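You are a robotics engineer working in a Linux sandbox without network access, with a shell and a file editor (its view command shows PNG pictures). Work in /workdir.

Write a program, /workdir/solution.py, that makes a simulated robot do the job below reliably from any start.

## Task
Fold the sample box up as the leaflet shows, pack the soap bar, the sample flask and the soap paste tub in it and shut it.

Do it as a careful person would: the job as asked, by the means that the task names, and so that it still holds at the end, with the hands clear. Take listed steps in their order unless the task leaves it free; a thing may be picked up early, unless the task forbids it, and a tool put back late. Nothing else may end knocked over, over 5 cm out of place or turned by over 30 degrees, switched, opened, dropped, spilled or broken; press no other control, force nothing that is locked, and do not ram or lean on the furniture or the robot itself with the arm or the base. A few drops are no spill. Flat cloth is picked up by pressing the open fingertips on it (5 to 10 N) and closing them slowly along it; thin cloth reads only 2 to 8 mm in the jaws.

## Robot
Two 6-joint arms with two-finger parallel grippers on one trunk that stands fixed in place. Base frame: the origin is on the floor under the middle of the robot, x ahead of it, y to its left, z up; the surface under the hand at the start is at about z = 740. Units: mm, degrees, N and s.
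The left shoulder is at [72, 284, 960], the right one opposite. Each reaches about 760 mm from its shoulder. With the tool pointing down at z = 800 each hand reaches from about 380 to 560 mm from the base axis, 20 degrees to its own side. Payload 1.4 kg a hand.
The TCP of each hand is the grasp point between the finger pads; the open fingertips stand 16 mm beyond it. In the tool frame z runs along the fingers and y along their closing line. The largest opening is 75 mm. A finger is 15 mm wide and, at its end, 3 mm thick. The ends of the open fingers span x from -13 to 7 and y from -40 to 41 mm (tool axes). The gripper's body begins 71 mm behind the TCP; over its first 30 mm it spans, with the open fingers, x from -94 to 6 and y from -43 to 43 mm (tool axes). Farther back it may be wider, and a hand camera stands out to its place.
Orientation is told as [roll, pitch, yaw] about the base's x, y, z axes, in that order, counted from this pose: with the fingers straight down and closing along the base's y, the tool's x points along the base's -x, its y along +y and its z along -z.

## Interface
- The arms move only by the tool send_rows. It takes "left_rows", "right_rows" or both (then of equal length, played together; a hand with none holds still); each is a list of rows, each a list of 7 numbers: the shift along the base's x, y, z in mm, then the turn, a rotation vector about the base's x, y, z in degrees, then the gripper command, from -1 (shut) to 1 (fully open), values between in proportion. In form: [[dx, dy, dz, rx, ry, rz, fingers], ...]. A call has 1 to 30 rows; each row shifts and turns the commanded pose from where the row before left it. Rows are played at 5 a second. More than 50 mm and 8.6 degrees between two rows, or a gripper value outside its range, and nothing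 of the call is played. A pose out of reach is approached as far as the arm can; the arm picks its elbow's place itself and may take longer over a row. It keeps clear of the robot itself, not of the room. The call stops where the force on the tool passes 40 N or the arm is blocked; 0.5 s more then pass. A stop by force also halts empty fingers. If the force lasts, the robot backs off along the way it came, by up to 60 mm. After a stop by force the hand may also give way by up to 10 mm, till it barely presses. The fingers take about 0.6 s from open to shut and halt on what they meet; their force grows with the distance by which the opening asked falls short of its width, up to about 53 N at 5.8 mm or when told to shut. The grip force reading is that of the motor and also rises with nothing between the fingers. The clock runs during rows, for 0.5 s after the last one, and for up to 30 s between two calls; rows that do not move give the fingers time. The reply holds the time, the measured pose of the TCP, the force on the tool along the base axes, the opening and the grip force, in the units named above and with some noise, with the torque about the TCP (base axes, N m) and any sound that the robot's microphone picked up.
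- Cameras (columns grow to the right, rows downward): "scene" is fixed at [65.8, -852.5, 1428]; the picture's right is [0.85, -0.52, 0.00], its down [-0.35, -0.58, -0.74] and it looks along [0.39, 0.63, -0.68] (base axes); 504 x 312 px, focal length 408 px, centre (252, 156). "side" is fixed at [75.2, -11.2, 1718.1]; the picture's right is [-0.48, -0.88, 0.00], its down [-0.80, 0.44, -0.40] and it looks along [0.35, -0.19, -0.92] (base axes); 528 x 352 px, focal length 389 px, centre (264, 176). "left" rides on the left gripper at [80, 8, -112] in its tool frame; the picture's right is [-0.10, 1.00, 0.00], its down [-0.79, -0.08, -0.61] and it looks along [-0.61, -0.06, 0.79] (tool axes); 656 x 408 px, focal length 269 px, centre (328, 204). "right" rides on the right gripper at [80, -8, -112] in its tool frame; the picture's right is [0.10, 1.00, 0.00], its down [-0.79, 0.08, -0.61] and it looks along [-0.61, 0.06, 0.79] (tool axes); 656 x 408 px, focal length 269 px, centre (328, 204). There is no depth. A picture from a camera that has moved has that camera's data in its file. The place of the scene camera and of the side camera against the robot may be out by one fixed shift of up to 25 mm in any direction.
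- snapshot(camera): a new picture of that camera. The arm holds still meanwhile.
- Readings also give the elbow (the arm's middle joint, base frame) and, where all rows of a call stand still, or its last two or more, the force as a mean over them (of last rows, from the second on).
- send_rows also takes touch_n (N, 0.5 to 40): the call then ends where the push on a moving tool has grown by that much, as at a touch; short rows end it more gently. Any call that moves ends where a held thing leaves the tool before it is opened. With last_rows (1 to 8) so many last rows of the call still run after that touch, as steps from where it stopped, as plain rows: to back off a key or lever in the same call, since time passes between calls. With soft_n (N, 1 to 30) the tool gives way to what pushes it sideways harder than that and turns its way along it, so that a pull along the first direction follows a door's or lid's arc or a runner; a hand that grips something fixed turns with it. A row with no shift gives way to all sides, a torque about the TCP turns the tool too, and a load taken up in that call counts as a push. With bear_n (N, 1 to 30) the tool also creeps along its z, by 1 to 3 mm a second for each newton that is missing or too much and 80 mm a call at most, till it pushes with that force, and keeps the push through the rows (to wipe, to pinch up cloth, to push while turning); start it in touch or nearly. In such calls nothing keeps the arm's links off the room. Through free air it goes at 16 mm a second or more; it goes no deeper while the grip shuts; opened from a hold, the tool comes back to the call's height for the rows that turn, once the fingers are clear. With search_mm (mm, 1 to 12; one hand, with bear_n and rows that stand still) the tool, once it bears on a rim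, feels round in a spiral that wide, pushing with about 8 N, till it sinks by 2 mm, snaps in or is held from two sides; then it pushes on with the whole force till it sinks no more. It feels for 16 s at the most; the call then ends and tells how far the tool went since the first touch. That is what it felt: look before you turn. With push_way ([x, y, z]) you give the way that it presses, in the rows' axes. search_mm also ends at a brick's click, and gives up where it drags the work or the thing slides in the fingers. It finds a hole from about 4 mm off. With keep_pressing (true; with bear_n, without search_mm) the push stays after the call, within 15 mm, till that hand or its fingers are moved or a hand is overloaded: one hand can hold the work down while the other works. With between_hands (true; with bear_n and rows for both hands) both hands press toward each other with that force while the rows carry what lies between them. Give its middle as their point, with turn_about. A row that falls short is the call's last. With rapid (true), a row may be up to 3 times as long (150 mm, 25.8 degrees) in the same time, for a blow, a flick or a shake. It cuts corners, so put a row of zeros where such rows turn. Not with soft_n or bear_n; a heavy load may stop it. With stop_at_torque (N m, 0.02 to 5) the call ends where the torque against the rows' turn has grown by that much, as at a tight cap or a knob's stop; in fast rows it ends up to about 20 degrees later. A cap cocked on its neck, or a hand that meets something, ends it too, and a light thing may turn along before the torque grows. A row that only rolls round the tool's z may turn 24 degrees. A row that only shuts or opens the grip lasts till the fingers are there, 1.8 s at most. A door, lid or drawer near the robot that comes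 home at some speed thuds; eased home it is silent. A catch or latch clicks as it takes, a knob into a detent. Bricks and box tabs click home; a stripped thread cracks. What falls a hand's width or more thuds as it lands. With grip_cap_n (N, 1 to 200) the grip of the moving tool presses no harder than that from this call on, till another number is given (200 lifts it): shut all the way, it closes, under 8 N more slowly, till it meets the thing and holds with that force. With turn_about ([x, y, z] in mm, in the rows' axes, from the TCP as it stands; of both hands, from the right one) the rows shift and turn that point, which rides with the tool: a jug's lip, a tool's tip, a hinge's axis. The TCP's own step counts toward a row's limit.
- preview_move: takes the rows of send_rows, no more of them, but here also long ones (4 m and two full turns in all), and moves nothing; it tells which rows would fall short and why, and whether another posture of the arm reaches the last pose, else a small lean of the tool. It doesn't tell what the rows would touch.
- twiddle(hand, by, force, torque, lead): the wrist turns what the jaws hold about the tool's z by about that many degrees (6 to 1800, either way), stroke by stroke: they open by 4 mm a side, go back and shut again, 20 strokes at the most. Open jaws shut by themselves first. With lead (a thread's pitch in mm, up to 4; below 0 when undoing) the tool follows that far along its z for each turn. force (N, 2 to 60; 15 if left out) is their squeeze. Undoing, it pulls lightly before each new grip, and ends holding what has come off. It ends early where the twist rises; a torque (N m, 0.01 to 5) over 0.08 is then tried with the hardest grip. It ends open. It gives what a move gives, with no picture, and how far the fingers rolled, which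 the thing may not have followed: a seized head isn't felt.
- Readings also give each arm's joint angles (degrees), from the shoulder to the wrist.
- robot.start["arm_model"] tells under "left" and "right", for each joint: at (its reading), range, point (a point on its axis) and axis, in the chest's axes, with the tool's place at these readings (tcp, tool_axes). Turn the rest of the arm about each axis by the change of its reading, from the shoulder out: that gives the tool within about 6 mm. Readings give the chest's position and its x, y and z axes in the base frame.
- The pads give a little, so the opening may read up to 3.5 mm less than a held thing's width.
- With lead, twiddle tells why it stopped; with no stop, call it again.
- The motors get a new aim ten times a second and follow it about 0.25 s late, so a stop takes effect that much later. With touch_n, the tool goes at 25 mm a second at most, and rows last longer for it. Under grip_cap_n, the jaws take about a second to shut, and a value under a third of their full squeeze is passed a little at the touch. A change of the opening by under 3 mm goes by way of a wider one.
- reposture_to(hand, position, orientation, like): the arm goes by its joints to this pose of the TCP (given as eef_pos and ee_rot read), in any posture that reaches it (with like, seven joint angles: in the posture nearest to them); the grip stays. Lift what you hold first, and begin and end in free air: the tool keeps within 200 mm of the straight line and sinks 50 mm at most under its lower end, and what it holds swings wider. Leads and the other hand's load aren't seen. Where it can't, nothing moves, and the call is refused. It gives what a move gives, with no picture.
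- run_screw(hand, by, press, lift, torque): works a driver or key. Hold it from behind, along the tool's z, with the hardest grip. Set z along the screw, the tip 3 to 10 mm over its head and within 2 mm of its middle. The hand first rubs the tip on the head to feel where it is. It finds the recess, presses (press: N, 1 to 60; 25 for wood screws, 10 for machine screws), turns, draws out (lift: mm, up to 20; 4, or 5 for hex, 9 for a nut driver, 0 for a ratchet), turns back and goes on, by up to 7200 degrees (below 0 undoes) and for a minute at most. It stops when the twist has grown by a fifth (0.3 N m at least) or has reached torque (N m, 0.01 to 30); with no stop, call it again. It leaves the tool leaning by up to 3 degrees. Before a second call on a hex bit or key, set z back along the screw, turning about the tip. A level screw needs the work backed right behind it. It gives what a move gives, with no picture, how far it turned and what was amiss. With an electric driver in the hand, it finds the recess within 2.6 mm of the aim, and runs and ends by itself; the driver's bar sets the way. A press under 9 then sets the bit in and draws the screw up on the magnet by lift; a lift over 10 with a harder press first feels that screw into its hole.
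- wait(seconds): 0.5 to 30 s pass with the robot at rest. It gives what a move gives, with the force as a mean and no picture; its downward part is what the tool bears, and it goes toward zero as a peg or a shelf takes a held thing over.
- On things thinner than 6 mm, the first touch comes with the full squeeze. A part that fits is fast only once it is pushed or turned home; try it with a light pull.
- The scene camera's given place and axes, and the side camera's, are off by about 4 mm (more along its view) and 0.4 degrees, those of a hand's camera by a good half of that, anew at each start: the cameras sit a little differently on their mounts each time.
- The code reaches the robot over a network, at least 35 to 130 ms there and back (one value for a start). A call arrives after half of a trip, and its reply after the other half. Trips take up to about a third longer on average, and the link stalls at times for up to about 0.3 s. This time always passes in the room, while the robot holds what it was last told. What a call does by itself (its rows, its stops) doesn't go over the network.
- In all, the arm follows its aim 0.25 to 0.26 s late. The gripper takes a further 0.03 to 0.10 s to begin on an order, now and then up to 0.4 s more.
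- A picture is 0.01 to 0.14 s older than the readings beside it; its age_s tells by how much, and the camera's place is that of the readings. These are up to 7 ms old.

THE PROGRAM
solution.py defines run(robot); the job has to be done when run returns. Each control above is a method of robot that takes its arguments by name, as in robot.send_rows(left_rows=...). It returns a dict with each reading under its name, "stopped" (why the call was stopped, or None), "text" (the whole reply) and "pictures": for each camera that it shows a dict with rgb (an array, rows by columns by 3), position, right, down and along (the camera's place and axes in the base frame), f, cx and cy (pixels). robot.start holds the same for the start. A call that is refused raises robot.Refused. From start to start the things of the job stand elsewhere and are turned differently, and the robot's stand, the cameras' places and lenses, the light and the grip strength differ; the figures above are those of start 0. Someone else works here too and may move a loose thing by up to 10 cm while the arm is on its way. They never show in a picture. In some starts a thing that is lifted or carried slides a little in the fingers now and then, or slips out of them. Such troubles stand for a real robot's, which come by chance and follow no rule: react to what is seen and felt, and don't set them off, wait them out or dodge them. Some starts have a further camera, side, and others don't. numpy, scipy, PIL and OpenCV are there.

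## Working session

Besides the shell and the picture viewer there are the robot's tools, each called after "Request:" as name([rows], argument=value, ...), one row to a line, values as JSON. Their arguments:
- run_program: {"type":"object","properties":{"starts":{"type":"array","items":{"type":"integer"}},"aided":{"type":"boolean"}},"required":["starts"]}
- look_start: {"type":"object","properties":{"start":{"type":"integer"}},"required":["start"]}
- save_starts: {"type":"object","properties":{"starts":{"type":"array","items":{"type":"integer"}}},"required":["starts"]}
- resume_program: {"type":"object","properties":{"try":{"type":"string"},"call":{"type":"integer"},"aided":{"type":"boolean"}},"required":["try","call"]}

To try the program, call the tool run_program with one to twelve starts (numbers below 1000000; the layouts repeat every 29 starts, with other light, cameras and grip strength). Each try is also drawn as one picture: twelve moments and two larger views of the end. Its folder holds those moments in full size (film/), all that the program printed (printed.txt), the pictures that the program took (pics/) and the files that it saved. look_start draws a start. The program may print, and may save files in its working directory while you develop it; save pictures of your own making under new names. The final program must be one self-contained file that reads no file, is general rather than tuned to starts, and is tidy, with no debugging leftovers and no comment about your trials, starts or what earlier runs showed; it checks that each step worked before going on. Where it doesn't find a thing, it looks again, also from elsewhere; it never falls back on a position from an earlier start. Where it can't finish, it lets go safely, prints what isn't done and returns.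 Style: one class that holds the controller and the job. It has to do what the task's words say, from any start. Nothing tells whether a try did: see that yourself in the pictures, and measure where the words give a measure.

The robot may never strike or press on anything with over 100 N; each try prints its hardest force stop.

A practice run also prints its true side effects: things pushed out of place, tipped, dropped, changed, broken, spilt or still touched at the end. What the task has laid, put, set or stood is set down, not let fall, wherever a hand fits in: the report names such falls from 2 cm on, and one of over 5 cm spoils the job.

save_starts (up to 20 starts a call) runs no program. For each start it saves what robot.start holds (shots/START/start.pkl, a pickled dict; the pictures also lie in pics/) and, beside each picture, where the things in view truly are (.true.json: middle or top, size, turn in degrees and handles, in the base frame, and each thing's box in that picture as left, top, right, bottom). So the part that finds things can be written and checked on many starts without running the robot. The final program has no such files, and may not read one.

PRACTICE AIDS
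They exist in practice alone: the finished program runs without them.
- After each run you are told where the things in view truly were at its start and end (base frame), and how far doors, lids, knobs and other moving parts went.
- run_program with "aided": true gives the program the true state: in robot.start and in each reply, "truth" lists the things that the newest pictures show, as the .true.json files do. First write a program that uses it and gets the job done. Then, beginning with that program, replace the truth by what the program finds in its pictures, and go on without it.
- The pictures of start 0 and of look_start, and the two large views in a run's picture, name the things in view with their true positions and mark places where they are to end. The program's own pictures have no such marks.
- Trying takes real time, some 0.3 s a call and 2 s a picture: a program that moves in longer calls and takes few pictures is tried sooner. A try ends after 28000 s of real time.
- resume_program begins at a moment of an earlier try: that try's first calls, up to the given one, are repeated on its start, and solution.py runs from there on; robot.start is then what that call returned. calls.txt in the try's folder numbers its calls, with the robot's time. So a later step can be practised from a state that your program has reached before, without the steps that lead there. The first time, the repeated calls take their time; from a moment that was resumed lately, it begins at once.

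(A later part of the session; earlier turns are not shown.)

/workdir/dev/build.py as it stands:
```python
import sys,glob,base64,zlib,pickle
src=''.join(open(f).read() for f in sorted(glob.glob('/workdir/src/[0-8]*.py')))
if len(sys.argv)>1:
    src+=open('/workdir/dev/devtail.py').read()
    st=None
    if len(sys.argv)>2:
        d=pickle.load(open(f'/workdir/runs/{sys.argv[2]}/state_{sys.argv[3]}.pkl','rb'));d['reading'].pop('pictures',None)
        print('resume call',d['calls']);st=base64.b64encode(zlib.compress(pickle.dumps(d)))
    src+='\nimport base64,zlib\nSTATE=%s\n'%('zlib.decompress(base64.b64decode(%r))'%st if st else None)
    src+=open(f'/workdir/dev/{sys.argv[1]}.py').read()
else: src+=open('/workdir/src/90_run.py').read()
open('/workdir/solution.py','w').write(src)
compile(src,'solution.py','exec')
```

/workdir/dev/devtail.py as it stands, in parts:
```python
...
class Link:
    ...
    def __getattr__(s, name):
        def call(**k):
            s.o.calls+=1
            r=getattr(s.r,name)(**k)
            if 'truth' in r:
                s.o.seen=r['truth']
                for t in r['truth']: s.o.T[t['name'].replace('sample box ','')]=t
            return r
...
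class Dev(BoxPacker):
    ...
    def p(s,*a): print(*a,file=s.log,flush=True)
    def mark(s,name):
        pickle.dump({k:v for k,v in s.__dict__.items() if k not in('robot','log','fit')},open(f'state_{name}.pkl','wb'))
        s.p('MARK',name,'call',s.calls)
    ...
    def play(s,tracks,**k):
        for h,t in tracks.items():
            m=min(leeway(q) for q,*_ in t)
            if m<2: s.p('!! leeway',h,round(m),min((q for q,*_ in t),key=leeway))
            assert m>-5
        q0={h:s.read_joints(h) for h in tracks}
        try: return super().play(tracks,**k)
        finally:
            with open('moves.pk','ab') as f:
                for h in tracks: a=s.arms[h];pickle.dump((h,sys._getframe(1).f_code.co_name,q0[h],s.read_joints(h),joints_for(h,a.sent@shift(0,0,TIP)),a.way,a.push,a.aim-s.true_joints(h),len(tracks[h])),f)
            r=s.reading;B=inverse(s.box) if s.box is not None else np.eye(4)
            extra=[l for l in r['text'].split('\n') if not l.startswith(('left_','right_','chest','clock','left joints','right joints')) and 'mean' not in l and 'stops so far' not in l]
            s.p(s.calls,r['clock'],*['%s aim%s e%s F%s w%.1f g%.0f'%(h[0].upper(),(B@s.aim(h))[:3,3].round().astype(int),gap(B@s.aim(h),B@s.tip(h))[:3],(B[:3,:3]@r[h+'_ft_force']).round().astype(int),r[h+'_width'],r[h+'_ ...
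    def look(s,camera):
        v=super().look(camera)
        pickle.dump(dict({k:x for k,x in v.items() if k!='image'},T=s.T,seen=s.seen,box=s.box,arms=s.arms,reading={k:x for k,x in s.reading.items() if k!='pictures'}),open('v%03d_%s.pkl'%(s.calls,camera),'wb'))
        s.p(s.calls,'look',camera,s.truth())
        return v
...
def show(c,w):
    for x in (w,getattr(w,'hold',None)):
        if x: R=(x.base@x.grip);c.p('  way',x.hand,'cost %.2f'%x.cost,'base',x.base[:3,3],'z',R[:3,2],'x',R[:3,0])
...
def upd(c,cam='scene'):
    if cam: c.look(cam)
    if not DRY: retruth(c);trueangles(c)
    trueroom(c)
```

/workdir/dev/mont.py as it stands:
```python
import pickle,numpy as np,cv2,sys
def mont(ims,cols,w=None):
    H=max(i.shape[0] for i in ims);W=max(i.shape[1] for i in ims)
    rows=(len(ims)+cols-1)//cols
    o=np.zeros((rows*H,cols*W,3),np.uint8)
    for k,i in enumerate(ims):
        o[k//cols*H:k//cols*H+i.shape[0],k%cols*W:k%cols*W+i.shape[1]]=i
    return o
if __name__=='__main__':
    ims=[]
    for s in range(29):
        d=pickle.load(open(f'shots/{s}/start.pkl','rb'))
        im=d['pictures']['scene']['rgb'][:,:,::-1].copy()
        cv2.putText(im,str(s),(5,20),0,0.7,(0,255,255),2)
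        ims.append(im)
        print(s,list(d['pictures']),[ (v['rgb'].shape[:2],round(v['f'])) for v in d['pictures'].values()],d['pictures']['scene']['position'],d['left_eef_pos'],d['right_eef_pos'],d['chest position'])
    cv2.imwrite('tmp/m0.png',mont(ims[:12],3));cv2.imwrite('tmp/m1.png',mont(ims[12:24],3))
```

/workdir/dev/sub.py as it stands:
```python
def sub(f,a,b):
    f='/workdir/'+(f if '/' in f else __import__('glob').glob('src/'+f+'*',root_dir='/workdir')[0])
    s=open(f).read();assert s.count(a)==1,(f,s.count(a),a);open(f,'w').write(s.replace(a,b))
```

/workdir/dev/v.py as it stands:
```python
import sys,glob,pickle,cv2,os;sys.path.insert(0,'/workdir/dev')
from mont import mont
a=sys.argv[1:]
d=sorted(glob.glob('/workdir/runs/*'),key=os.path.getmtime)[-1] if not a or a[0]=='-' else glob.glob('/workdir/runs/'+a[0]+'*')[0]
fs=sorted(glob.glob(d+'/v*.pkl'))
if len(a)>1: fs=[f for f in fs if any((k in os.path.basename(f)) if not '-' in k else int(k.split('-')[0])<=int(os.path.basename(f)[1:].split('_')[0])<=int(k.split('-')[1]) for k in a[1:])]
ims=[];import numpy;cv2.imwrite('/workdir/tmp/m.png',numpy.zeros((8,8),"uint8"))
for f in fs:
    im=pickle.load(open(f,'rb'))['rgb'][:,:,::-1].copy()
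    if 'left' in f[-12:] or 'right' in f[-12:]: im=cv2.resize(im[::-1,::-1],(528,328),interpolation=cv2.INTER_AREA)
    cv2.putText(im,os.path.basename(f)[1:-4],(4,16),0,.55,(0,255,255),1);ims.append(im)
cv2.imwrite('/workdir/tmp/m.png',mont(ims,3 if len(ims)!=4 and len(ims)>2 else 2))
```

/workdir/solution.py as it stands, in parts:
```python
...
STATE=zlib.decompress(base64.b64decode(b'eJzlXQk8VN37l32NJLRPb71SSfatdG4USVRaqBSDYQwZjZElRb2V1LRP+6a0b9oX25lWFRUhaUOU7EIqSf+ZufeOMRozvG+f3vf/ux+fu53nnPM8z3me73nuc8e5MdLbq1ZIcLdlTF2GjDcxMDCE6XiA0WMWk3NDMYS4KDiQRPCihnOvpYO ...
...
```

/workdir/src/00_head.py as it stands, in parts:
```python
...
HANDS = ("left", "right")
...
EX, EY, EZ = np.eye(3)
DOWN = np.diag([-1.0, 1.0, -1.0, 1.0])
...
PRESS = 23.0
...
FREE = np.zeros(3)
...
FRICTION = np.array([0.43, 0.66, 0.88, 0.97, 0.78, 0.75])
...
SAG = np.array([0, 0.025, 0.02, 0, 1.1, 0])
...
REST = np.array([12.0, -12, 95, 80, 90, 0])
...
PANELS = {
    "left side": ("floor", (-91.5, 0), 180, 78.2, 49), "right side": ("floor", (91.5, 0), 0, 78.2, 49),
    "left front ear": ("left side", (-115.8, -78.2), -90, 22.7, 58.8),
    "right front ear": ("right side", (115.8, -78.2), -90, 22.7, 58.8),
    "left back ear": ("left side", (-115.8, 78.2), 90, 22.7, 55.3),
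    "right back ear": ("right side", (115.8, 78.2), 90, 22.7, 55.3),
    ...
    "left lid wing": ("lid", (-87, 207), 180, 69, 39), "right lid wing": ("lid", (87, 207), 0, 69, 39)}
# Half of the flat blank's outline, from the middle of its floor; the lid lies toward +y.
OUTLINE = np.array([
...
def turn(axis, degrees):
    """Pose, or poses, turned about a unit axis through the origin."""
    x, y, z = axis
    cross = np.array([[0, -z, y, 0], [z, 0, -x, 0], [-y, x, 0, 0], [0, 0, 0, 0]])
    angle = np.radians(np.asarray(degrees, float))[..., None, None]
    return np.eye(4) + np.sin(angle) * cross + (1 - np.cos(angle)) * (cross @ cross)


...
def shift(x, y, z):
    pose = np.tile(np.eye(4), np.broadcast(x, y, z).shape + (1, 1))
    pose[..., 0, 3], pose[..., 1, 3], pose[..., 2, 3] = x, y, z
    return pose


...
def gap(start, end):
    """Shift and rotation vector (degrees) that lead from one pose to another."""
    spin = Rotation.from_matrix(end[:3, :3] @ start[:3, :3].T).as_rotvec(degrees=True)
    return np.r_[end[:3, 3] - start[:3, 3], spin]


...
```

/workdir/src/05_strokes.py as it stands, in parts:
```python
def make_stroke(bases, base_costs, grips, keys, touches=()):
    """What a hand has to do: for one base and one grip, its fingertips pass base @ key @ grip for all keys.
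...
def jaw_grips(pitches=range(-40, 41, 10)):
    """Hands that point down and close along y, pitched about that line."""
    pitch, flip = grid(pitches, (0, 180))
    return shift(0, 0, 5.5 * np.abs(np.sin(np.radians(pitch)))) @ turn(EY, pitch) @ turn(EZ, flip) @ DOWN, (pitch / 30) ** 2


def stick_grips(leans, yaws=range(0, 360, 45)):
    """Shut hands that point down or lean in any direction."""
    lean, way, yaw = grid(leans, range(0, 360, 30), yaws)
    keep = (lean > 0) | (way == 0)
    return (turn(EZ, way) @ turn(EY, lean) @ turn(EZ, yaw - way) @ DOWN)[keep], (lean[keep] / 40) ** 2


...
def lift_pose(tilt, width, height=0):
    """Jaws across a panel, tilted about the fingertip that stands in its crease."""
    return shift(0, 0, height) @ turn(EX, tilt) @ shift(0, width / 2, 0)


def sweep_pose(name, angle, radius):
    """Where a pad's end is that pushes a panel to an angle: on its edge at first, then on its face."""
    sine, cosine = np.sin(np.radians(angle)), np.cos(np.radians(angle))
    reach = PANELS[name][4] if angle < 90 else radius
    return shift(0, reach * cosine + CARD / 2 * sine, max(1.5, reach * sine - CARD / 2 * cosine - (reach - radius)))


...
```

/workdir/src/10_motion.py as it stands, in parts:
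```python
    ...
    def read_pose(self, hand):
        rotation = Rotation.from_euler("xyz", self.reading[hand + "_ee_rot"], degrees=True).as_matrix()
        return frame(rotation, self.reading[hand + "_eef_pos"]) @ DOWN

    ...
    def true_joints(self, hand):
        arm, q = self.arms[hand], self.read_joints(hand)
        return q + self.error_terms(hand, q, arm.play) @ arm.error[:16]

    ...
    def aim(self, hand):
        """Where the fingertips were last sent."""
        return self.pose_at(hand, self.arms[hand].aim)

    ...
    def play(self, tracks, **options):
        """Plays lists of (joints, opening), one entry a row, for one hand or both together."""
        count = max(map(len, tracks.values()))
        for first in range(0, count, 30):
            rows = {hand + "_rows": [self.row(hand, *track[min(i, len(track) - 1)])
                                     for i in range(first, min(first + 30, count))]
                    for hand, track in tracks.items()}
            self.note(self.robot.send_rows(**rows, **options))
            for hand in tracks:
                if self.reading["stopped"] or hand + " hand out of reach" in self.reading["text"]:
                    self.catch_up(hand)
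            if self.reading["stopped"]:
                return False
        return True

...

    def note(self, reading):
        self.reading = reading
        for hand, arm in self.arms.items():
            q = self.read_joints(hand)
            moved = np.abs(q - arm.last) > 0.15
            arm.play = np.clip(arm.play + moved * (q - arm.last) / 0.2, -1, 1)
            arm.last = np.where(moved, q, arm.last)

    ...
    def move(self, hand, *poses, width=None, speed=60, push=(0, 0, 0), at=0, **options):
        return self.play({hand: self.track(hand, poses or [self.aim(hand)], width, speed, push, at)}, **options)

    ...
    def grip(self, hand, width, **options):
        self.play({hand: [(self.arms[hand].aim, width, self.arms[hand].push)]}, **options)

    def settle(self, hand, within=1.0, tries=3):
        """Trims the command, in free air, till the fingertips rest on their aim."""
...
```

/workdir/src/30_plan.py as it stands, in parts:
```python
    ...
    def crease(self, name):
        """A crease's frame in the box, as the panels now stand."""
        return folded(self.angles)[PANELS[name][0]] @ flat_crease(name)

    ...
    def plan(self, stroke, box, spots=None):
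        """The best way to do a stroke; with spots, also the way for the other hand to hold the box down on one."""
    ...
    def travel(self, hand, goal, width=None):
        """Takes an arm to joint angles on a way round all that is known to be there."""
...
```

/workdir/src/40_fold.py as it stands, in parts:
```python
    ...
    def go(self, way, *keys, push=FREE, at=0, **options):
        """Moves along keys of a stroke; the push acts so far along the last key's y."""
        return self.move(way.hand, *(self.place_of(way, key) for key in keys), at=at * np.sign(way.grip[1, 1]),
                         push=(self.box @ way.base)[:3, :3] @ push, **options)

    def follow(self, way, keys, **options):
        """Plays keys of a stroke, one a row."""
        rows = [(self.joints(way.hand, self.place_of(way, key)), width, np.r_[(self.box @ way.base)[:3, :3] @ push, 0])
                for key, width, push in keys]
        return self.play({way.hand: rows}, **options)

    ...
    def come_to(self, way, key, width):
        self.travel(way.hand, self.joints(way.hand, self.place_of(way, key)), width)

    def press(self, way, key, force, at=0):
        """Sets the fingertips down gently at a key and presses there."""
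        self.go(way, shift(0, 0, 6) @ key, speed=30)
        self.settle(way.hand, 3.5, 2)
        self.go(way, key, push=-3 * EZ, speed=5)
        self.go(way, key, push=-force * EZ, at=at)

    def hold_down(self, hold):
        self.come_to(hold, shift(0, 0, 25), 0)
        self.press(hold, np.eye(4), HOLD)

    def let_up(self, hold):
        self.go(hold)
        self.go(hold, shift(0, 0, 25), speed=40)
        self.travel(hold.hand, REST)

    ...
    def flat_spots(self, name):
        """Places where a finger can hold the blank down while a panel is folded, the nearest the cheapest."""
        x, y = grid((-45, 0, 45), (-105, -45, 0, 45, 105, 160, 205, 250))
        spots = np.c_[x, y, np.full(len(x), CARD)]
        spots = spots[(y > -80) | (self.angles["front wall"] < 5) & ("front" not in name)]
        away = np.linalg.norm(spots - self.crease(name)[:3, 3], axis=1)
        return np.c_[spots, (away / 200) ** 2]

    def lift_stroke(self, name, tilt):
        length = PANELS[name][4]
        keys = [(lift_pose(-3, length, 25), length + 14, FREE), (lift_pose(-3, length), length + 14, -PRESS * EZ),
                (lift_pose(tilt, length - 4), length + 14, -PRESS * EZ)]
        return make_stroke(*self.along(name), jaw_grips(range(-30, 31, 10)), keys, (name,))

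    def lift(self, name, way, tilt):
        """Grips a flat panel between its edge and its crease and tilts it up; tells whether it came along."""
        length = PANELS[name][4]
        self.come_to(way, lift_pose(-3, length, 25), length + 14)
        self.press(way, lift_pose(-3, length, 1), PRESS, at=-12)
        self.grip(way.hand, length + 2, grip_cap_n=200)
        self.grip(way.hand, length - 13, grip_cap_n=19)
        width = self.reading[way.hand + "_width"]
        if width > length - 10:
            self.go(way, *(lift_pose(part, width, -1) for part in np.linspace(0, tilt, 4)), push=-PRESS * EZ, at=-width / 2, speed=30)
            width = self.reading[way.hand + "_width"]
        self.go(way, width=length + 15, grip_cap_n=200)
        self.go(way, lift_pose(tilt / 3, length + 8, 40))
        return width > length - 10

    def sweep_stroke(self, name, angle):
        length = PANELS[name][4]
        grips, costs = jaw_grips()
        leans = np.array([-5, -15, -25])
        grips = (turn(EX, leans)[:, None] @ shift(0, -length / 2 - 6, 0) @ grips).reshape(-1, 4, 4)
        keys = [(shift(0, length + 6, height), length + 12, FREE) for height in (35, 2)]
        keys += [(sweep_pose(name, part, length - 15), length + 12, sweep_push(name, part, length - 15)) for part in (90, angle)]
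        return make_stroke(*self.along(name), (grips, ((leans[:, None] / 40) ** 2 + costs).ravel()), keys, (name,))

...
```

```bash
cd /workdir
cat > src/45_front.py <<'E'

    @staticmethod
    def front_key(wall, roll, width, push):
        """A key with a fingertip on the inner wall, for the front wall's angle and the angle rolled over."""
        top = turn(EX, wall) @ shift(0, PANELS["front wall"][4], 0) @ turn(EX, roll / 2) @ shift(0, PANELS["wall top"][4], 0)
        return shift(*top[:3, 3]) @ sweep_pose("inner wall", wall + roll, 31), width, turn(EX, wall + roll)[:3, :3] @ push

    def raise_stroke(self):
        keys = [(shift(0, 106, height), 58, FREE) for height in (35, 2)]
        keys += [self.front_key(wall, 42, 58, (0, -1.2, 3.6)) for wall in (0, 45, 93)]
        return make_stroke([self.crease("front wall")], [0], pad_grips(58, (-5, -15, -25)), keys, FRONT)

    def raise_front(self, way):
        self.come_to(way, shift(0, 106, 35), 58)
        self.go(way, shift(0, 106, 2), speed=40)
        self.settle(way.hand, 2)
        self.follow(way, [self.front_key(0, roll, 58, np.multiply((0, -2, 3), roll / 42)) for roll in range(9, 43, 3)])
        for chunk in np.array_split(np.arange(0, 94, 3), 5):
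            self.follow(way, [self.front_key(wall, 42, 58, (0, -1.2, 3.6)) for wall in chunk])
        self.note(self.robot.wait(seconds=5))
        self.follow(way, [self.front_key(wall, 20, 58, FREE) for wall in np.linspace(110, 45, 12)])
        self.go(way, shift(0, 0, 30) @ self.front_key(45, 20, 58, FREE)[0])

    def roll_stroke(self):
        keys = [(shift(0, 62, 80), 45, FREE), self.front_key(90, 30, 45, 6 * EZ), self.front_key(90, 100, 45, 6 * EZ),
                (shift(0, -38, 14), 45, FREE)]
        return make_stroke([self.crease("front wall")], [0], pad_grips(-45, (-15, -5, 5)), keys, FRONT)

    def roll_front(self, way):
        self.come_to(way, shift(0, 62, 80), 45)
        self.go(way, self.front_key(85, 25, 45, FREE)[0], push=-2.5 * EY, speed=30)
        for chunk in np.array_split(np.arange(25, 121, 4), 5):
            self.follow(way, [self.front_key(90, roll, 45, min(6.5, roll / 8) * EZ) for roll in chunk])
        self.go(way, shift(0, -36, 24), push=(0, 2, -6), speed=20)
        self.go(way, shift(0, -36, 12), push=(0, 0, -6), speed=20)
        self.look(way.hand)
        for width in (35, 25, 15, 8, 2):
            self.follow(way, [(shift(0, -22.5 + 1.4 - max(w, 9.6) / 2, 12), w, -3 * EZ) for w in (width + 6, width + 3, width)], grip_cap_n=40)
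        self.look(way.hand)
        self.go(way, width=30, grip_cap_n=200)
        self.look(way.hand)
        self.go(way, shift(0, -26, 75))
E
python3 - <<'E'
exec(open('dev/sub.py').read())
sub('05',"def stick_grips",'''def pad_grips(width, leans):
    """Open jaws, given by the end of the pad on their +y side (on the other, for a width below zero)."""
    (grips, costs), leans = jaw_grips(), np.array(leans)
    return (turn(EX, leans)[:, None] @ shift(0, -width / 2, 0) @ grips).reshape(-1, 4, 4), ((leans[:, None] / 40) ** 2 + costs).ravel()


def stick_grips''')
sub('40',"""        grips, costs = jaw_grips()
        leans = np.array([-5, -15, -25])
        grips = (turn(EX, leans)[:, None] @ shift(0, -length / 2 - 6, 0) @ grips).reshape(-1, 4, 4)
""","")
sub('40',"(grips, ((leans[:, None] / 40) ** 2 + costs).ravel())","pad_grips(length + 12, (-5, -15, -25))")
sub('00',"# Half of the flat",'FRONT = ("front wall", "wall top", "inner wall", "left front ear", "right front ear")\n# Half of the flat')
E
cat > dev/f6.py <<'E'
def run(robot):
    c=Dev(robot,STATE)
    n='inner wall'
    for i in range(3):
        s=c.lift_stroke(n,45);s.bases,s.base_costs=s.bases[2:3],s.base_costs[2:3]
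        w=c.plan(s,c.box);show(c,w)
        ok=c.lift(n,w,45);upd(c,w.hand)
        if ok: break
    c.travel(w.hand,REST)
    spots=[s for s in c.flat_spots('front wall') if s[1]<80]
    w=c.plan(c.raise_stroke(),c.box,spots);show(c,w)
    c.hold_down(w.hold);c.raise_front(w);upd(c,w.hand);c.travel(w.hand,REST);c.let_up(w.hold);upd(c)
    c.mark('raised')
    w=c.plan(c.roll_stroke(),c.box,spots);show(c,w)
    c.hold_down(w.hold);c.roll_front(w);upd(c,w.hand);c.travel(w.hand,REST);c.let_up(w.hold);upd(c)
    c.mark('front')
E
python3 dev/build.py f6 035_start18 ears; python3 dev/dry.py 18;  grep -E "way|= |=no|MARK" tmp/dry/log.txt | cut -c1-150 | tail -8
```

```text
resume call 324
dry ok 2s
  way left cost 0.78 base [  -0.  -137.4    1.5] z [ 0.2 -0.  -1. ] x [-1.  -0.  -0.2]
  way left cost 0.78 base [  -0.  -137.4    1.5] z [ 0.2 -0.  -1. ] x [-1.  -0.  -0.2]
  way left cost 3.59 base [  0.  -81.5   1.4] z [-0.   0.1 -1. ] x [-1. -0.  0.]
  way right cost 2.32 base [-45.    0.    2.8] z [ 0.3 -0.2 -0.9] x [-0.5 -0.9  0. ]
MARK raised call 384
  way right cost 2.14 base [  0.  -81.5   1.4] z [ 0.3  0.2 -0.9] x [-0.9  0.1 -0.3]
  way left cost 0.97 base [45.  45.   2.8] z [ 0.  0. -1.] x [-1.  0.  0.]
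MARK front call 415
```

Request:
resume_program(try="035_start18", call=324, aided=true)

```text
start 18: the program ran to its end; ended at 797 s after 70 calls; force stops 1, the hardest at 40 N; side effects: none; picture: runs/036_start18/film.png
truly, at the start (base frame, mm): sample box middle [424.0, 93.0, 741.0], turned 34.0 degrees; soap bar middle [553.0, -139.0, 751.0], turned -49.0 degrees; sample box inside top [423.0, 94.0, 743.0], turned 34.0 degrees; sample flask middle [683.0, -185.0, 750.0], turned 19.0 degrees; soap paste tub middle [652.0, -53.0, 750.0], turned 60.0 degrees; sample box left back ear middle [269.0, 117.0, 741.0], turned to 0.0 degrees (shut 90.0, open 0.0); sample box back wall middle [365.0, 181.0, 741.0], turned to -0.0 degrees (shut 90.0, open 0.0); sample box left side middle [328.0, 29.0, 741.0], turned to 0.0 degrees (shut 90.0, open 0.0); sample box left lid wing middle [220.0, 209.0, 741.0], turned to 0.0 degrees (shut 90.0, open 0.0); sample box left front ear middle [388.0, -61.0, 741.0], turned to -0.0 degrees (shut 90.0, open 0.0); sample box lid middle [309.0, 265.0, 741.0], turned to 0.0 degrees (shut 90.0, open 0.0); sample box front wall middle [483.0, 5.0, 741.0], turned to -0.0 degrees (shut 90.0, open 0.0); sample box right back ear middle [462.0, 245.0, 741.0], turned to 0.0 degrees (shut 90.0, open 0.0); sample box right side middle [521.0, 157.0, 741.0], turned to 0.0 degrees (shut 90.0, open 0.0); sample box wall top middle [499.0, -19.0, 741.0], turned to -0.0 degrees (shut 90.0, open 0.0); sample box right lid wing middle [396.0, 327.0, 741.0], turned to 0.0 degrees (shut 90.0, open 0.0)
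truly, at the end (base frame, mm): sample box middle [346.0, 124.0, 742.0], turned 45.0 degrees; soap bar middle [553.0, -139.0, 751.0], turned -49.0 degrees; sample box inside top [345.0, 125.0, 743.0], turned 45.0 degrees; sample flask middle [683.0, -185.0, 750.0], turned 19.0 degrees; soap paste tub middle [652.0, -53.0, 750.0], turned 60.0 degrees; sample box right back ear middle [338.0, 239.0, 774.0], turned to 70.9 degrees (shut 90.0, open 0.0); sample box left back ear middle [231.0, 132.0, 774.0], turned to 71.4 degrees (shut 90.0, open 0.0); sample box right side middle [417.0, 195.0, 765.0], turned to 69.1 degrees (shut 90.0, open 0.0); sample box back wall middle [271.0, 199.0, 741.0], turned to -0.0 degrees (shut 90.0, open 0.0); sample box right lid wing middle [272.0, 348.0, 742.0], turned to 0.1 degrees (shut 90.0, open 0.0); sample box lid middle [199.0, 271.0, 741.0], turned to 0.0 degrees (shut 90.0, open 0.0); sample box right front ear middle [460.0, 115.0, 774.0], turned to 71.8 degrees (shut 90.0, open 0.0); sample box left side middle [275.0, 53.0, 765.0], turned to 69.7 degrees (shut 90.0, open 0.0); sample box inner wall middle [434.0, 36.0, 808.0], turned to 16.5 degrees (shut 90.0, open 0.0); sample box left lid wing middle [122.0, 198.0, 742.0], turned to 0.4 degrees (shut 90.0, open 0.0); sample box lid flap middle [131.0, 339.0, 742.0], turned to 0.0 degrees (shut 90.0, open 0.0)
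truly, parts that move: sample box left back ear turns from 90 (shut) to 0 (open) degrees: 0 at the start, 0 to 123 on the way, 71.4 at the end; sample box back wall turns from 90 (shut) to 0 (open) degrees: -0 at the start, -1.2 to 0.9 on the way, -0 at the end; sample box left side turns from 90 (shut) to 0 (open) degrees: 0 at the start, 0 to 87.8 on the way, 69.7 at the end; sample box left lid wing turns from 90 (shut) to 0 (open) degrees: 0 at the start, 0 to 0.4 on the way, 0.4 at the end; sample box left front ear turns from 90 (shut) to 0 (open) degrees: -0 at the start, -1.2 to 123.9 on the way, 72.2 at the end; sample box lid turns from 90 (shut) to 0 (open) degrees: 0 at the start, -0.3 to 0.3 on the way, 0 at the end; sample box front wall turns from 90 (shut) to 0 (open) degrees: -0 at the start, -0.1 to 92.4 on the way, 51.5 at the end; sample box right back ear turns from 90 (shut) to 0 (open) degrees: 0 at the start, -0.9 to 123.4 on the way, 70.9 at the end
```

```bash
cd /workdir && cat > dev/k <<'E'
#!/bin/bash
/workdir/dev/l "$@" | grep -E "[a-z]=|^=|stop|MARK|!!|click|thud|sound" | grep -vE "w0.[0-9] g(39|4.)" | sed -E 's/ (bw|lid|flap|Lw|Rw|fw|wt|iw)=-?[01]\b//g'
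E
chmod +x dev/k; dev/k; python3 dev/v.py - 385-999
```

```text
331 680.3 L aim[-3 -163 0] e[0. 0. 0.] F[1 -4 5] w53.3 g0 stopped in row 1 (left hand): the force on the tool passed its limit at 40 N (the readings are from after the st
332 681.9 L aim[-3 -163 0] e[-0.2 -2.1 -1.4] F[0 -1 14] w42.9 g9 box(343 124 742 y45 t0) iw=2
333 685.8 L aim[-6 -155 20] e[0. 0. 0.] F[2 4 5] w39.2 g5 stopped in row 13 (left hand): the arm was blocked (hand on something outside); the commanded pose is now the me
334 687.6 L aim[-6 -155 20] e[-0.7 -5.1 4.5] F[0 4 6] w60.6 g0 iw=19
349 715.1 R aim[0 -146 33] e[3.3 1.9 1.4] F[5 -5 -2] w58.5 g2 fw=4 iw=27 wt=5
350 717.1 R aim[0 -132 59] e[3.2 3.6 -1.2] F[7 -5 -1] w58.5 g2 fw=13 iw=38 wt=10
351 719.1 R aim[0 -106 82] e[3.4 -2.7 -3.8] F[3 -4 -1] w58.4 g1 fw=32 iw=39
352 721.0 R aim[0 -81 94] e[4.4 -3.5 -2.2] F[5 -4 1] w58.5 g1 Lfe=75 Ls=74 Rfe=73 fw=52 wt=11
353 722.8 R aim[0 -55 98] e[5.7 -0.8 -3.8] F[7 -3 1] w58.4 g0 Lfe=85 Ls=72 Rfe=84 fw=77 iw=34 wt=9
354 724.6 R aim[0 -30 94] e[5.6 -7.1 -2.4] F[5 -3 3] w58.4 g0 Lfe=95 Rfe=96 fw=91 iw=33 wt=8
356 733.2 R aim[0 -115 82] e[11.9 -6.9 4.3] F[-7 4 -1] w58.3 g0 Lfe=74 Rfe=72 fw=51 iw=20
359 738.2 R aim[-307 -225 314] e[11.5 -1.6 7.1] F[3 1 2] w58.3 g0 Lfe=73
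MARK raised call 363
370 759.5 L aim[0 -166 84] e[-4. 8.1 -17.4] F[-2 7 0] w45.3 g0 Lfe=72 Rfe=70 fw=43 iw=19
371 762.5 L aim[0 -98 90] e[-10.4 18.8 -18.3] F[1 -7 -1] w45.3 g0 Lfe=81 Ls=71 Rfe=80 fw=68 iw=21 wt=2
372 764.2 L aim[0 -82 84] e[-11.6 23.6 -22.1] F[1 -7 1] w45.4 g0 Lfe=89 Rfe=89 fw=88
373 765.8 L aim[0 -74 76] e[-11.1 18.6 -18.6] F[0 -5 4] w45.4 g1 Lfe=93 Rfe=93 fw=91 iw=20
374 767.4 L aim[0 -69 65] e[-6.9 6.4 -19.3] F[-1 -1 2] w45.4 g1 Lfe=88 Rfe=88 fw=86
375 769.0 L aim[0 -68 59] e[-3.1 0.4 -24.1] F[-1 -1 4] w45.3 g0 Lfe=87 Rfe=87 fw=83 iw=22
376 770.4 L aim[0 -70 58] e[0.7 -9.7 -22.5] F[-3 3 1] w45.3 g0 Lfe=82 Rfe=82 fw=71 iw=20
377 772.8 L aim[0 -68 28] e[3.1 -24.6 -7.1] F[-3 -1 9] w45.5 g2 Lfe=75 Rfe=74 fw=56 iw=34 wt=7
378 774.0 L aim[0 -68 16] e[2.5 -31.3 -3.] F[-2 -2 10] w45.6 g3 Lfe=72 Rfe=70 fw=45 iw=43 wt=11
380 775.3 L aim[0 -65 16] e[2.2 -33.7 1.8] F[-2 0 7] w35.8 g2 Lfe=73 Ls=70 Rfe=72 fw=52 iw=37 wt=9
381 776.6 L aim[0 -70 16] e[2.4 -33.5 5.5] F[-1 1 10] w25.4 g3 Lfe=74 Rfe=73 fw=53 iw=36
382 778.1 L aim[2 -99 30] e[0. 0. 0.] F[0 0 0] w18.7 g0 stopped in row 3 (left hand): the held thing left the tool; the commanded pose is now the measured one stopped in 
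383 779.3 L aim[0 -78 16] e[1.8 -13.7 14.9] F[-2 2 12] w9.5 g12 Lfe=84 Rfe=84 fw=77 iw=14 wt=5
384 781.3 L aim[0 -78 16] e[1.7 -2.8 16.] F[-2 3 14] w3.5 g16 Lfe=92 Rfe=92 fw=91 iw=2
386 782.7 L aim[0 -78 16] e[2.9 -13.8 12.] F[-3 2 7] w30.4 g1 Lfe=79 Rfe=79 fw=65 iw=24 wt=4
388 784.7 L aim[0 -78 79] e[0.2 -1.6 -5.3] F[-1 -2 -2] w30.3 g1 Lfe=83 Rfe=83 box(346 124 741 y45 t0) fw=75 iw=17 wt=2
389 look left Lfe=84
390 789.1 L aim[58 120 308] e[-1.7 1.9 -2.6] F[0 -2 3] w30.2 g0 Lfe=72 Rfe=72 fw=52
MARK front call 394
```

```bash
cd /workdir && dev/l | awk '($1>=327&&$1<=345)||($1>=360&&$1<=370)' | cut -c1-110; grep -E "^333" runs/036*/log.txt | cut -c100-500
```

```text
327 674.8 L aim[0 -160 8] e[-2. 1. -5.7] F[-1 4 2] w59.2 g0 
328 675.8 L aim[0 -160 8] e[-2.4 2.5 -5.] F[-2 7 0] w59.2 g0 
329 677.9 L aim[0 -160 2] e[-2.4 0.2 -1.4] F[-1 2 7] w59.1 g0 
330 679.5 L aim[0 -160 2] e[-3.7 0.9 -6.3] F[0 4 25] w59.0 g0 
331 680.3 L aim[-3 -163 0] e[0. 0. 0.] F[1 -4 5] w53.3 g0 stopped in row 1 (left hand): the force on the tool 
332 681.9 L aim[-3 -163 0] e[-0.2 -2.1 -1.4] F[0 -1 14] w42.9 g9 box(343 124 742 y45 t0) iw=2 wt=-0
333 685.8 L aim[-6 -155 20] e[0. 0. 0.] F[2 4 5] w39.2 g5 stopped in row 13 (left hand): the arm was blocked (
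334 687.6 L aim[-6 -155 20] e[-0.7 -5.1 4.5] F[0 4 6] w60.6 g0 fw=-0 iw=19 wt=-0
335 689.4 L aim[0 -163 50] e[-1.4 -3.5 -10.8] F[0 4 1] w61.1 g0 
336 look left 
337 693.1 L aim[60 117 308] e[-5.2 8.7 -13.3] F[0 -1 2] w61.1 g0 
338 696.4 L aim[45 0 28] e[-11.8 11.5 -17.3] F[0 0 2] w0.0 g39 
339 697.9 L aim[45 0 9] e[-13.7 8.4 -7.4] F[1 4 12] w0.0 g39 box(343 123 741 y45 t0) fw=0
340 698.9 L aim[45 0 9] e[-11.5 9.8 -8.1] F[0 1 8] w0.0 g39 Lbe=71
341 699.9 L aim[45 0 9] e[7.2 -6.4 -3.1] F[-1 0 0] w0.0 g39 box(346 123 741 y45 t0)
342 701.9 L aim[45 0 3] e[7.3 -5. -2.5] F[-2 4 14] w0.0 g39 Rs=71
343 703.5 L aim[45 0 3] e[5.2 -2.1 -8.9] F[-2 5 30] w0.0 g39 Rs=70 lid=-0
344 707.4 R aim[0 -162 50] e[9.2 -3. 1.3] F[-6 2 0] w58.4 g0 
345 709.0 R aim[0 -162 17] e[11.5 -2.4 6.7] F[0 0 2] w58.4 g0 
360 739.8 L aim[44 3 3] e[7.9 -5.7 -3.3] F[1 4 13] w0.0 g39 Rs=69
361 741.2 L aim[45 0 28] e[1.1 10.4 -16.1] F[0 0 -3] w0.0 g39 lid=0
362 744.5 L aim[58 120 308] e[1.8 10.4 -13.9] F[1 1 -2] w0.0 g40 
363 look scene 
364 749.0 R aim[-45 0 28] e[8.5 1. 2.5] F[-4 -1 2] w0.0 g38 
365 750.4 R aim[-45 0 9] e[10. 0.2 5.1] F[1 1 1] w0.0 g38 
366 751.4 R aim[-45 0 9] e[5.5 -3.5 2.7] F[-1 0 1] w0.0 g38 
367 752.5 R aim[-45 0 9] e[0. -0.7 0.] F[0 -1 1] w0.0 g38 
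368 754.3 R aim[-45 0 3] e[-3.2 -1.7 1.5] F[-2 0 6] w0.0 g38 
369 755.9 R aim[-45 0 3] e[-8. -2.6 -3.5] F[-1 1 22] w0.0 g38 
370 759.5 L aim[0 -166 84] e[-4. 8.1 -17.4] F[-2 7 0] w45.3 g0 Lfe=72 Rfe=70 fw=43 iw=19 lid=-0 wt=0
m was blocked (hand on something outside); the commanded pose is now the measured one stopped in row 13 (left hand): the arm was blocked (hand on something outside); the commanded pose is now the measured one fw=0 iw=44 wt=7
```

```bash
cd /workdir && grep -E "^331" runs/036*/log.txt | cut -c60-420; cat > dev/g2.py <<'E'
def run(robot):
    c=Dev(robot,STATE)
    def wig(h):
        for d in ((40,0,-40),(-40,0,40),(30,30,30),(-30,-30,-30)): c.move(h,shift(*d)@c.aim(h))
    for h in HANDS:
        r=c.robot.preview_move(**{h+'_rows':[[0,0,0,0,0,0,1]]});c.p(r['text'],list(r))
        r=c.robot.preview_move(**{h+'_rows':[[900,0,0,0,0,0,1]]});c.p(r['text'])
        wig(h)
        a=c.arms[h]
        r=c.robot.reposture_to(hand=h,position=list(map(float,a.sent[:3,3])),orientation=list(map(float,Rotation.from_matrix((a.sent@DOWN)[:3,:3]).as_euler('xyz',degrees=True))))
        c.note(r);c.p([l for l in r['text'].split('\n') if not l.startswith(('left_','right_','chest'))],gap(a.sent,c.read_pose(h)))
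        wig(h)
    wig('left')
E
python3 dev/build.py g2 036_start18 raised
```

```text
.3 g0 stopped in row 1 (left hand): the force on the tool passed its limit at 40 N (the readings are from after the stop); the commanded pose is now the measured one stopped in row 1 (left hand): the force on the tool passed its limit at 40 N (the readings are from after the stop); the commanded pose is now the measured one box(342 125 742 y45 t0) bw=0 fw=-0
resume call 363
```

Request:
resume_program(try="036_start18", call=363)

```text
start 18: the program ran to its end; ended at 779 s after 26 calls; force stops 1, the hardest at 40 N; side effects: none; picture: runs/037_start18/film.png
truly, at the start (base frame, mm): sample box middle [424.0, 93.0, 741.0], turned 34.0 degrees; soap bar middle [553.0, -139.0, 751.0], turned -49.0 degrees; sample box inside top [423.0, 94.0, 743.0], turned 34.0 degrees; sample flask middle [683.0, -185.0, 750.0], turned 19.0 degrees; soap paste tub middle [652.0, -53.0, 750.0], turned 60.0 degrees; sample box left back ear middle [269.0, 117.0, 741.0], turned to 0.0 degrees (shut 90.0, open 0.0); sample box back wall middle [365.0, 181.0, 741.0], turned to -0.0 degrees (shut 90.0, open 0.0); sample box left side middle [328.0, 29.0, 741.0], turned to 0.0 degrees (shut 90.0, open 0.0); sample box left lid wing middle [220.0, 209.0, 741.0], turned to 0.0 degrees (shut 90.0, open 0.0); sample box left front ear middle [388.0, -61.0, 741.0], turned to -0.0 degrees (shut 90.0, open 0.0); sample box lid middle [309.0, 265.0, 741.0], turned to 0.0 degrees (shut 90.0, open 0.0); sample box front wall middle [483.0, 5.0, 741.0], turned to -0.0 degrees (shut 90.0, open 0.0); sample box right back ear middle [462.0, 245.0, 741.0], turned to 0.0 degrees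 (shut 90.0, open 0.0); sample box right side middle [521.0, 157.0, 741.0], turned to 0.0 degrees (shut 90.0, open 0.0); sample box wall top middle [499.0, -19.0, 741.0], turned to -0.0 degrees (shut 90.0, open 0.0); sample box right lid wing middle [396.0, 327.0, 741.0], turned to 0.0 degrees (shut 90.0, open 0.0)
truly, at the end (base frame, mm): sample box middle [346.0, 123.0, 741.0], turned 45.0 degrees; soap bar middle [553.0, -139.0, 751.0], turned -49.0 degrees; sample box inside top [344.0, 124.0, 743.0], turned 45.0 degrees; sample flask middle [683.0, -185.0, 750.0], turned 19.0 degrees; soap paste tub middle [652.0, -53.0, 750.0], turned 60.0 degrees; sample box right back ear middle [338.0, 238.0, 774.0], turned to 70.9 degrees (shut 90.0, open 0.0); sample box left back ear middle [232.0, 133.0, 773.0], turned to 71.4 degrees (shut 90.0, open 0.0); sample box right side middle [417.0, 194.0, 765.0], turned to 69.4 degrees (shut 90.0, open 0.0); sample box back wall middle [271.0, 199.0, 742.0], turned to 0.0 degrees (shut 90.0, open 0.0); sample box right lid wing middle [273.0, 347.0, 742.0], turned to 0.2 degrees (shut 90.0, open 0.0); sample box lid middle [200.0, 270.0, 742.0], turned to -0.0 degrees (shut 90.0, open 0.0); sample box right front ear middle [460.0, 113.0, 774.0], turned to 71.6 degrees (shut 90.0, open 0.0); sample box left side middle [275.0, 53.0, 765.0], turned to 71.9 degrees (shut 90.0, open 0.0); sample box inner wall middle [433.0, 35.0, 808.0], turned to 20.2 degrees (shut 90.0, open 0.0); sample box left lid wing middle [122.0, 198.0, 742.0], turned to 0.4 degrees (shut 90.0, open 0.0); sample box wall top middle [426.0, 42.0, 782.0], turned to 1.4 degrees (shut 90.0, open 0.0)
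truly, parts that move: sample box left back ear turns from 90 (shut) to 0 (open) degrees: 0 at the start, 0 to 71.6 on the way, 71.4 at the end; sample box back wall turns from 90 (shut) to 0 (open) degrees: -0 at the start, -0.1 to 0.1 on the way, 0 at the end; sample box left side turns from 90 (shut) to 0 (open) degrees: 0 at the start, 0 to 77.7 on the way, 71.9 at the end; sample box left lid wing turns from 90 (shut) to 0 (open) degrees: 0 at the start, 0 to 0.4 on the way, 0.4 at the end; sample box left front ear turns from 90 (shut) to 0 (open) degrees: -0 at the start, -0 to 96.9 on the way, 73.3 at the end; sample box lid turns from 90 (shut) to 0 (open) degrees: 0 at the start, -0.1 to 0.1 on the way, -0 at the end; sample box front wall turns from 90 (shut) to 0 (open) degrees: -0 at the start, -0.1 to 92.4 on the way, 50.8 at the end; sample box right back ear turns from 90 (shut) to 0 (open) degrees: 0 at the start, 0 to 71 on the way, 70.9 at the end
```

```bash
cd /workdir && cat runs/037*/log.txt | sed "s/  */ /g" | cut -c1-420
```

```text
every row is in reach ['stopped', 'text', 'every row is in reach', 'pictures']
left hand would fall short: row 1 (row 1: joint 4 at its end (1 is at the shoulder); short by 682.0 mm and 0.0 degrees; no clear posture reaches the last pose from here)
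366 746.4 L aim[ 86 92 268] e[ -4.1 10.2 -18.2] F[-2 -1 2] w0.0 g39 
367 748.0 L aim[ 58 120 308] e[ -2.2 9.1 -15.6] F[ 1 1 -2] w0.0 g39 
!! leeway left 2 [ 3.7 -3.9 80.9 86.1 87.6 -8. ]
368 749.6 L aim[101 120 338] e[ -2.8 8.2 -16.2] F[-2 1 -3] w0.0 g39 
369 751.2 L aim[ 58 120 308] e[ -3.7 11.7 -16.9] F[ 2 -1 3] w0.0 g39 
['clock: 752.1', 'stops so far: 3, the hardest at 40 N'] [ 1.1 -0.3 -0. 0.4 -1.1 0.7]
371 753.7 L aim[ 86 92 268] e[-1.9 0.5 -0.2] F[-1 -1 2] w0.0 g39 
372 755.5 L aim[ 58 120 308] e[0. 0.5 1. ] F[ 2 0 -2] w0.0 g39 
!! leeway left 2 [ 3.7 -3.9 80.9 86.1 87.6 -8. ]
373 757.1 L aim[101 120 338] e[ 1.2 -0.7 -0.7] F[-3 1 -4] w0.0 g39 
374 758.8 L aim[ 58 120 308] e[-0.5 1.9 0.8] F[ 2 -1 2] w0.0 g39 
every row is in reach ['stopped', 'text', 'every row is in reach', 'pictures']
right hand would fall short: row 1 (row 1: joint 4 at its end (1 is at the shoulder); short by 714.0 mm and 0.0 degrees; no clear posture reaches the last pose from here)
377 760.5 R aim[-279 -253 274] e[ 9.4 -4. 2.9] F[1 0 2] w58.4 g0 
378 762.2 R aim[-307 -225 314] e[11.9 -5. 3.6] F[-2 -1 -2] w58.4 g0 
379 763.8 R aim[-265 -225 344] e[14.2 -4.7 0.3] F[-4 1 -4] w58.4 g0 
380 765.4 R aim[-307 -225 314] e[10.4 -3.4 4.7] F[ 2 -1 3] w58.4 g0 
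['clock: 766.2', 'stops so far: 3, the hardest at 40 N'] [ 7.2 2.5 1.2 0.2 -0.9 -0.4]
382 767.8 R aim[-279 -253 274] e[-1.7 0.9 -0.7] F[1 1 2] w58.4 g0 
383 769.4 R aim[-307 -225 314] e[-0.1 0.4 0.7] F[ 0 0 -3] w58.4 g0 
384 771.0 R aim[-265 -225 344] e[ 2.6 -0.7 -1.9] F[-3 1 -4] w58.4 g0 
385 772.7 R aim[-307 -225 314] e[-1.9 1.5 0.9] F[2 0 3] w58.4 g0 
386 774.3 L aim[ 86 92 268] e[-1.4 0.8 -0.6] F[-1 -1 1] w0.0 g39 
387 775.9 L aim[ 58 120 308] e[ 0.6 -0.9 0.4] F[ 1 0 -2] w0.0 g39 
!! leeway left 2 [ 3.7 -3.9 80.9 86.1 87.6 -8. ]
388 777.5 L aim[101 120 338] e[ 0.5 -1.9 -1.1] F[-2 0 -4] w0.0 g39 
389 779.1 L aim[ 58 120 308] e[0.1 0.9 0. ] F[ 3 -2 3] w0.0 g39 
```

```bash
cd /workdir && python3 - <<'E'
exec(open('dev/sub.py').read())
s=open('src/10_motion.py').read()
a=s.index("            for hand in tracks:\n                if self.reading");b=s.index("    def note")
s=s[:a]+'''            if self.reading["stopped"] or "hand out of reach" in self.reading["text"]:
                self.recover(tracks)
                return False
        return True

    def recover(self, halted):
        """Gives both arms a known command again after a stop; a hand that held still presses on as before."""
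        for hand, arm in self.arms.items():
            arm.sent = self.read_pose(hand)
            try:
                self.note(self.robot.reposture_to(hand=hand, position=list(self.reading[hand + "_eef_pos"]),
                                                  orientation=list(self.reading[hand + "_ee_rot"])))
            except self.robot.Refused:
                pass
        for hand, arm in self.arms.items():
            push, arm.push = arm.push, np.zeros(4)
            arm.aim, arm.way = self.true_joints(hand), np.zeros(6)
            if hand not in halted and push[:3].any():
                self.move(hand, push=push[:3])

'''+s[b:]
open('src/10_motion.py','w').write(s)
sub('40',"""        self.press(way, lift_pose(-3, length, 1), PRESS, at=-12)
        self.grip(way.hand, length + 2, grip_cap_n=200)
""","""        self.press(way, lift_pose(-3, length, 1), 10, at=-12)
        self.grip(way.hand, length + 2, grip_cap_n=200)
        self.go(way, lift_pose(-2, length, 1), push=-PRESS * EZ, at=-12)
""")
sub('dev/devtail.py',"            r=getattr(s.r,name)(**k)\n","            r=getattr(s.r,name)(**k)\n            if r.get('stopped') or 'out of reach' in r['text']: s.o.p(s.o.calls,'stop',(r['stopped'] or 'reach')[:75])\n")
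sub('dev/devtail.py',"r['stopped'] or '',*extra","*extra")
E
python3 dev/build.py f6 035_start18 ears; python3 dev/dry.py 18
```

```text
resume call 324
dry ok 2s
```

Request:
resume_program(try="035_start18", call=324, aided=true)

```text
start 18: the program ran to its end; ended at 803 s after 81 calls; force stops 0; side effects: none; picture: runs/038_start18/film.png
truly, at the start (base frame, mm): sample box middle [424.0, 93.0, 741.0], turned 34.0 degrees; soap bar middle [553.0, -139.0, 751.0], turned -49.0 degrees; sample box inside top [423.0, 94.0, 743.0], turned 34.0 degrees; sample flask middle [683.0, -185.0, 750.0], turned 19.0 degrees; soap paste tub middle [652.0, -53.0, 750.0], turned 60.0 degrees; sample box left back ear middle [269.0, 117.0, 741.0], turned to 0.0 degrees (shut 90.0, open 0.0); sample box back wall middle [365.0, 181.0, 741.0], turned to -0.0 degrees (shut 90.0, open 0.0); sample box left side middle [328.0, 29.0, 741.0], turned to 0.0 degrees (shut 90.0, open 0.0); sample box left lid wing middle [220.0, 209.0, 741.0], turned to 0.0 degrees (shut 90.0, open 0.0); sample box left front ear middle [388.0, -61.0, 741.0], turned to -0.0 degrees (shut 90.0, open 0.0); sample box lid middle [309.0, 265.0, 741.0], turned to 0.0 degrees (shut 90.0, open 0.0); sample box front wall middle [483.0, 5.0, 741.0], turned to -0.0 degrees (shut 90.0, open 0.0); sample box right back ear middle [462.0, 245.0, 741.0], turned to 0.0 degrees (shut 90.0, open 0.0); sample box right side middle [521.0, 157.0, 741.0], turned to 0.0 degrees (shut 90.0, open 0.0); sample box wall top middle [499.0, -19.0, 741.0], turned to -0.0 degrees (shut 90.0, open 0.0); sample box right lid wing middle [396.0, 327.0, 741.0], turned to 0.0 degrees (shut 90.0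, open 0.0)
truly, at the end (base frame, mm): sample box middle [287.0, 196.0, 742.0], turned 42.0 degrees; soap bar middle [553.0, -139.0, 751.0], turned -49.0 degrees; sample box inside top [286.0, 197.0, 743.0], turned 42.0 degrees; sample flask middle [683.0, -185.0, 750.0], turned 19.0 degrees; soap paste tub middle [652.0, -53.0, 750.0], turned 60.0 degrees; sample box right back ear middle [285.0, 311.0, 773.0], turned to 70.2 degrees (shut 90.0, open 0.0); sample box right side middle [361.0, 262.0, 765.0], turned to 72.3 degrees (shut 90.0, open 0.0); sample box right front ear middle [401.0, 179.0, 773.0], turned to 69.3 degrees (shut 90.0, open 0.0); sample box left back ear middle [175.0, 213.0, 772.0], turned to 70.7 degrees (shut 90.0, open 0.0); sample box left side middle [214.0, 131.0, 765.0], turned to 75.8 degrees (shut 90.0, open 0.0); sample box back wall middle [217.0, 276.0, 742.0], turned to -0.1 degrees (shut 90.0, open 0.0); sample box left front ear middle [293.0, 84.0, 772.0], turned to 71.7 degrees (shut 90.0, open 0.0); sample box front wall middle [358.0, 117.0, 744.0], turned to 6.0 degrees (shut 90.0, open 0.0); sample box wall top middle [376.0, 96.0, 747.0], turned to 0.4 degrees (shut 90.0, open 0.0); sample box inner wall middle [393.0, 78.0, 758.0], turned to 20.5 degrees (shut 90.0, open 0.0); sample box lid middle [149.0, 351.0, 741.0], turned to 0.0 degrees (shut 90.0, open 0.0)
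truly, parts that move: sample box left back ear turns from 90 (shut) to 0 (open) degrees: 0 at the start, 0 to 71.6 on the way, 70.7 at the end; sample box back wall turns from 90 (shut) to 0 (open) degrees: -0 at the start, -0.1 to 2.7 on the way, -0.1 at the end; sample box left side turns from 90 (shut) to 0 (open) degrees: 0 at the start, 0 to 81.2 on the way, 75.8 at the end; sample box left lid wing turns from 90 (shut) to 0 (open) degrees: 0 at the start, 0 to 0.4 on the way, 0.4 at the end; sample box left front ear turns from 90 (shut) to 0 (open) degrees: -0 at the start, -0 to 83.7 on the way, 71.7 at the end; sample box lid turns from 90 (shut) to 0 (open) degrees: 0 at the start, -0.1 to 0.1 on the way, 0 at the end; sample box front wall turns from 90 (shut) to 0 (open) degrees: -0 at the start, -0.1 to 32.3 on the way, 6 at the end; sample box right back ear turns from 90 (shut) to 0 (open) degrees: 0 at the start, 0 to 71 on the way, 70.2 at the end
```

```bash
cd /workdir && dev/k | awk '$1<345||$1>355'; python3 dev/v.py - 370-999
```

```text
331 680.1 L aim[0 -160 2] e[-3.1 -0. -3.2] F[0 0 13] w49.3 g7 Lbe=71
332 681.5 L aim[0 -160 3] e[-3.2 0.9 -5.9] F[0 -3 21] w49.3 g7 iw=2
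333 687.1 L aim[0 -160 3] e[-3.4 -0.6 -5.9] F[0 -4 21] w45.8 g16 iw=3
334 stop stopped in row 13 (left hand): the arm was blocked; the commanded pose is n
336 693.5 L aim[-5 -156 23] e[0. 0. 0.] F[0 0 0] w37.6 g0 box(342 125 742 y45 t0) iw=20
337 694.8 L aim[-5 -156 23] e[0.2 -3.4 3.9] F[0 -1 0] w61.4 g0
356 731.4 L aim[0 -52 87] e[-3.8 11.2 -8.8] F[-1 -7 0] w58.5 g1 Rbe=70 box(304 171 745 y41 t2) bw=2 fw=32 iw=38 wt=9
357 733.2 L aim[0 -26 83] e[-3.3 7.5 -8.5] F[-1 -6 -2] w58.5 g1 Rfe=69 box(287 193 744 y40 t2) iw=35 wt=8
359 741.9 L aim[0 -112 71] e[-1.4 0.9 1.1] F[0 7 0] w58.1 g0 box(283 198 742 y40 t0) fw=12 iw=21
365 stop reach
MARK raised call 368
374 stop reach
377 stop reach
380 stop stopped in row 10 (left hand): the arm was blocked (hand on something outsi
382 771.7 R aim[52 -66 96] e[0. 0. 0.] F[0 -1 1] w44.8 g0 Rs=72
386 778.2 R aim[0 -68 58] e[-24. -11.2 -27.9] F[1 0 4] w44.8 g0 Lfe=63 Ls=81
387 779.6 R aim[0 -70 57] e[-27.8 -24.9 -33.4] F[1 1 3] w44.8 g0 Lfe=57 Ls=78
388 781.8 R aim[0 -68 27] e[-32.4 -28.9 -21.8] F[-3 -1 9] w45.3 g0
389 783.2 R aim[0 -68 15] e[-31.5 -27.3 -10.4] F[-7 -2 16] w45.2 g1 box(284 199 742 y40 t0)
391 784.6 R aim[0 -66 15] e[-24.1 -27.3 -8.5] F[-6 -3 8] w34.9 g0 Lfe=58 box(285 201 741 y40 t0)
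392 785.8 R aim[0 -71 15] e[-11.4 -5.1 -2.1] F[1 2 0] w25.1 g0 Lfe=78 Ls=77 box(285 202 741 y40 t0) fw=6
394 788.9 R aim[0 -78 15] e[-10.8 -4.2 -4.8] F[4 1 0] w7.4 g0 Lfe=79
395 790.3 R aim[0 -78 15] e[-10.5 -3.9 -4.6] F[1 0 -2] w2.0 g2 Lfe=84 box(284 200 742 y41 t0)
397 791.8 R aim[0 -78 15] e[-5.7 -2.2 -1.2] F[1 1 -2] w30.1 g0 Lfe=76 box(287 196 742 y42 t0)
399 793.7 R aim[0 -78 78] e[1.7 0.2 -0.4] F[0 -1 -2] w30.1 g0 Lfe=72 Ls=76
MARK front call 405
```

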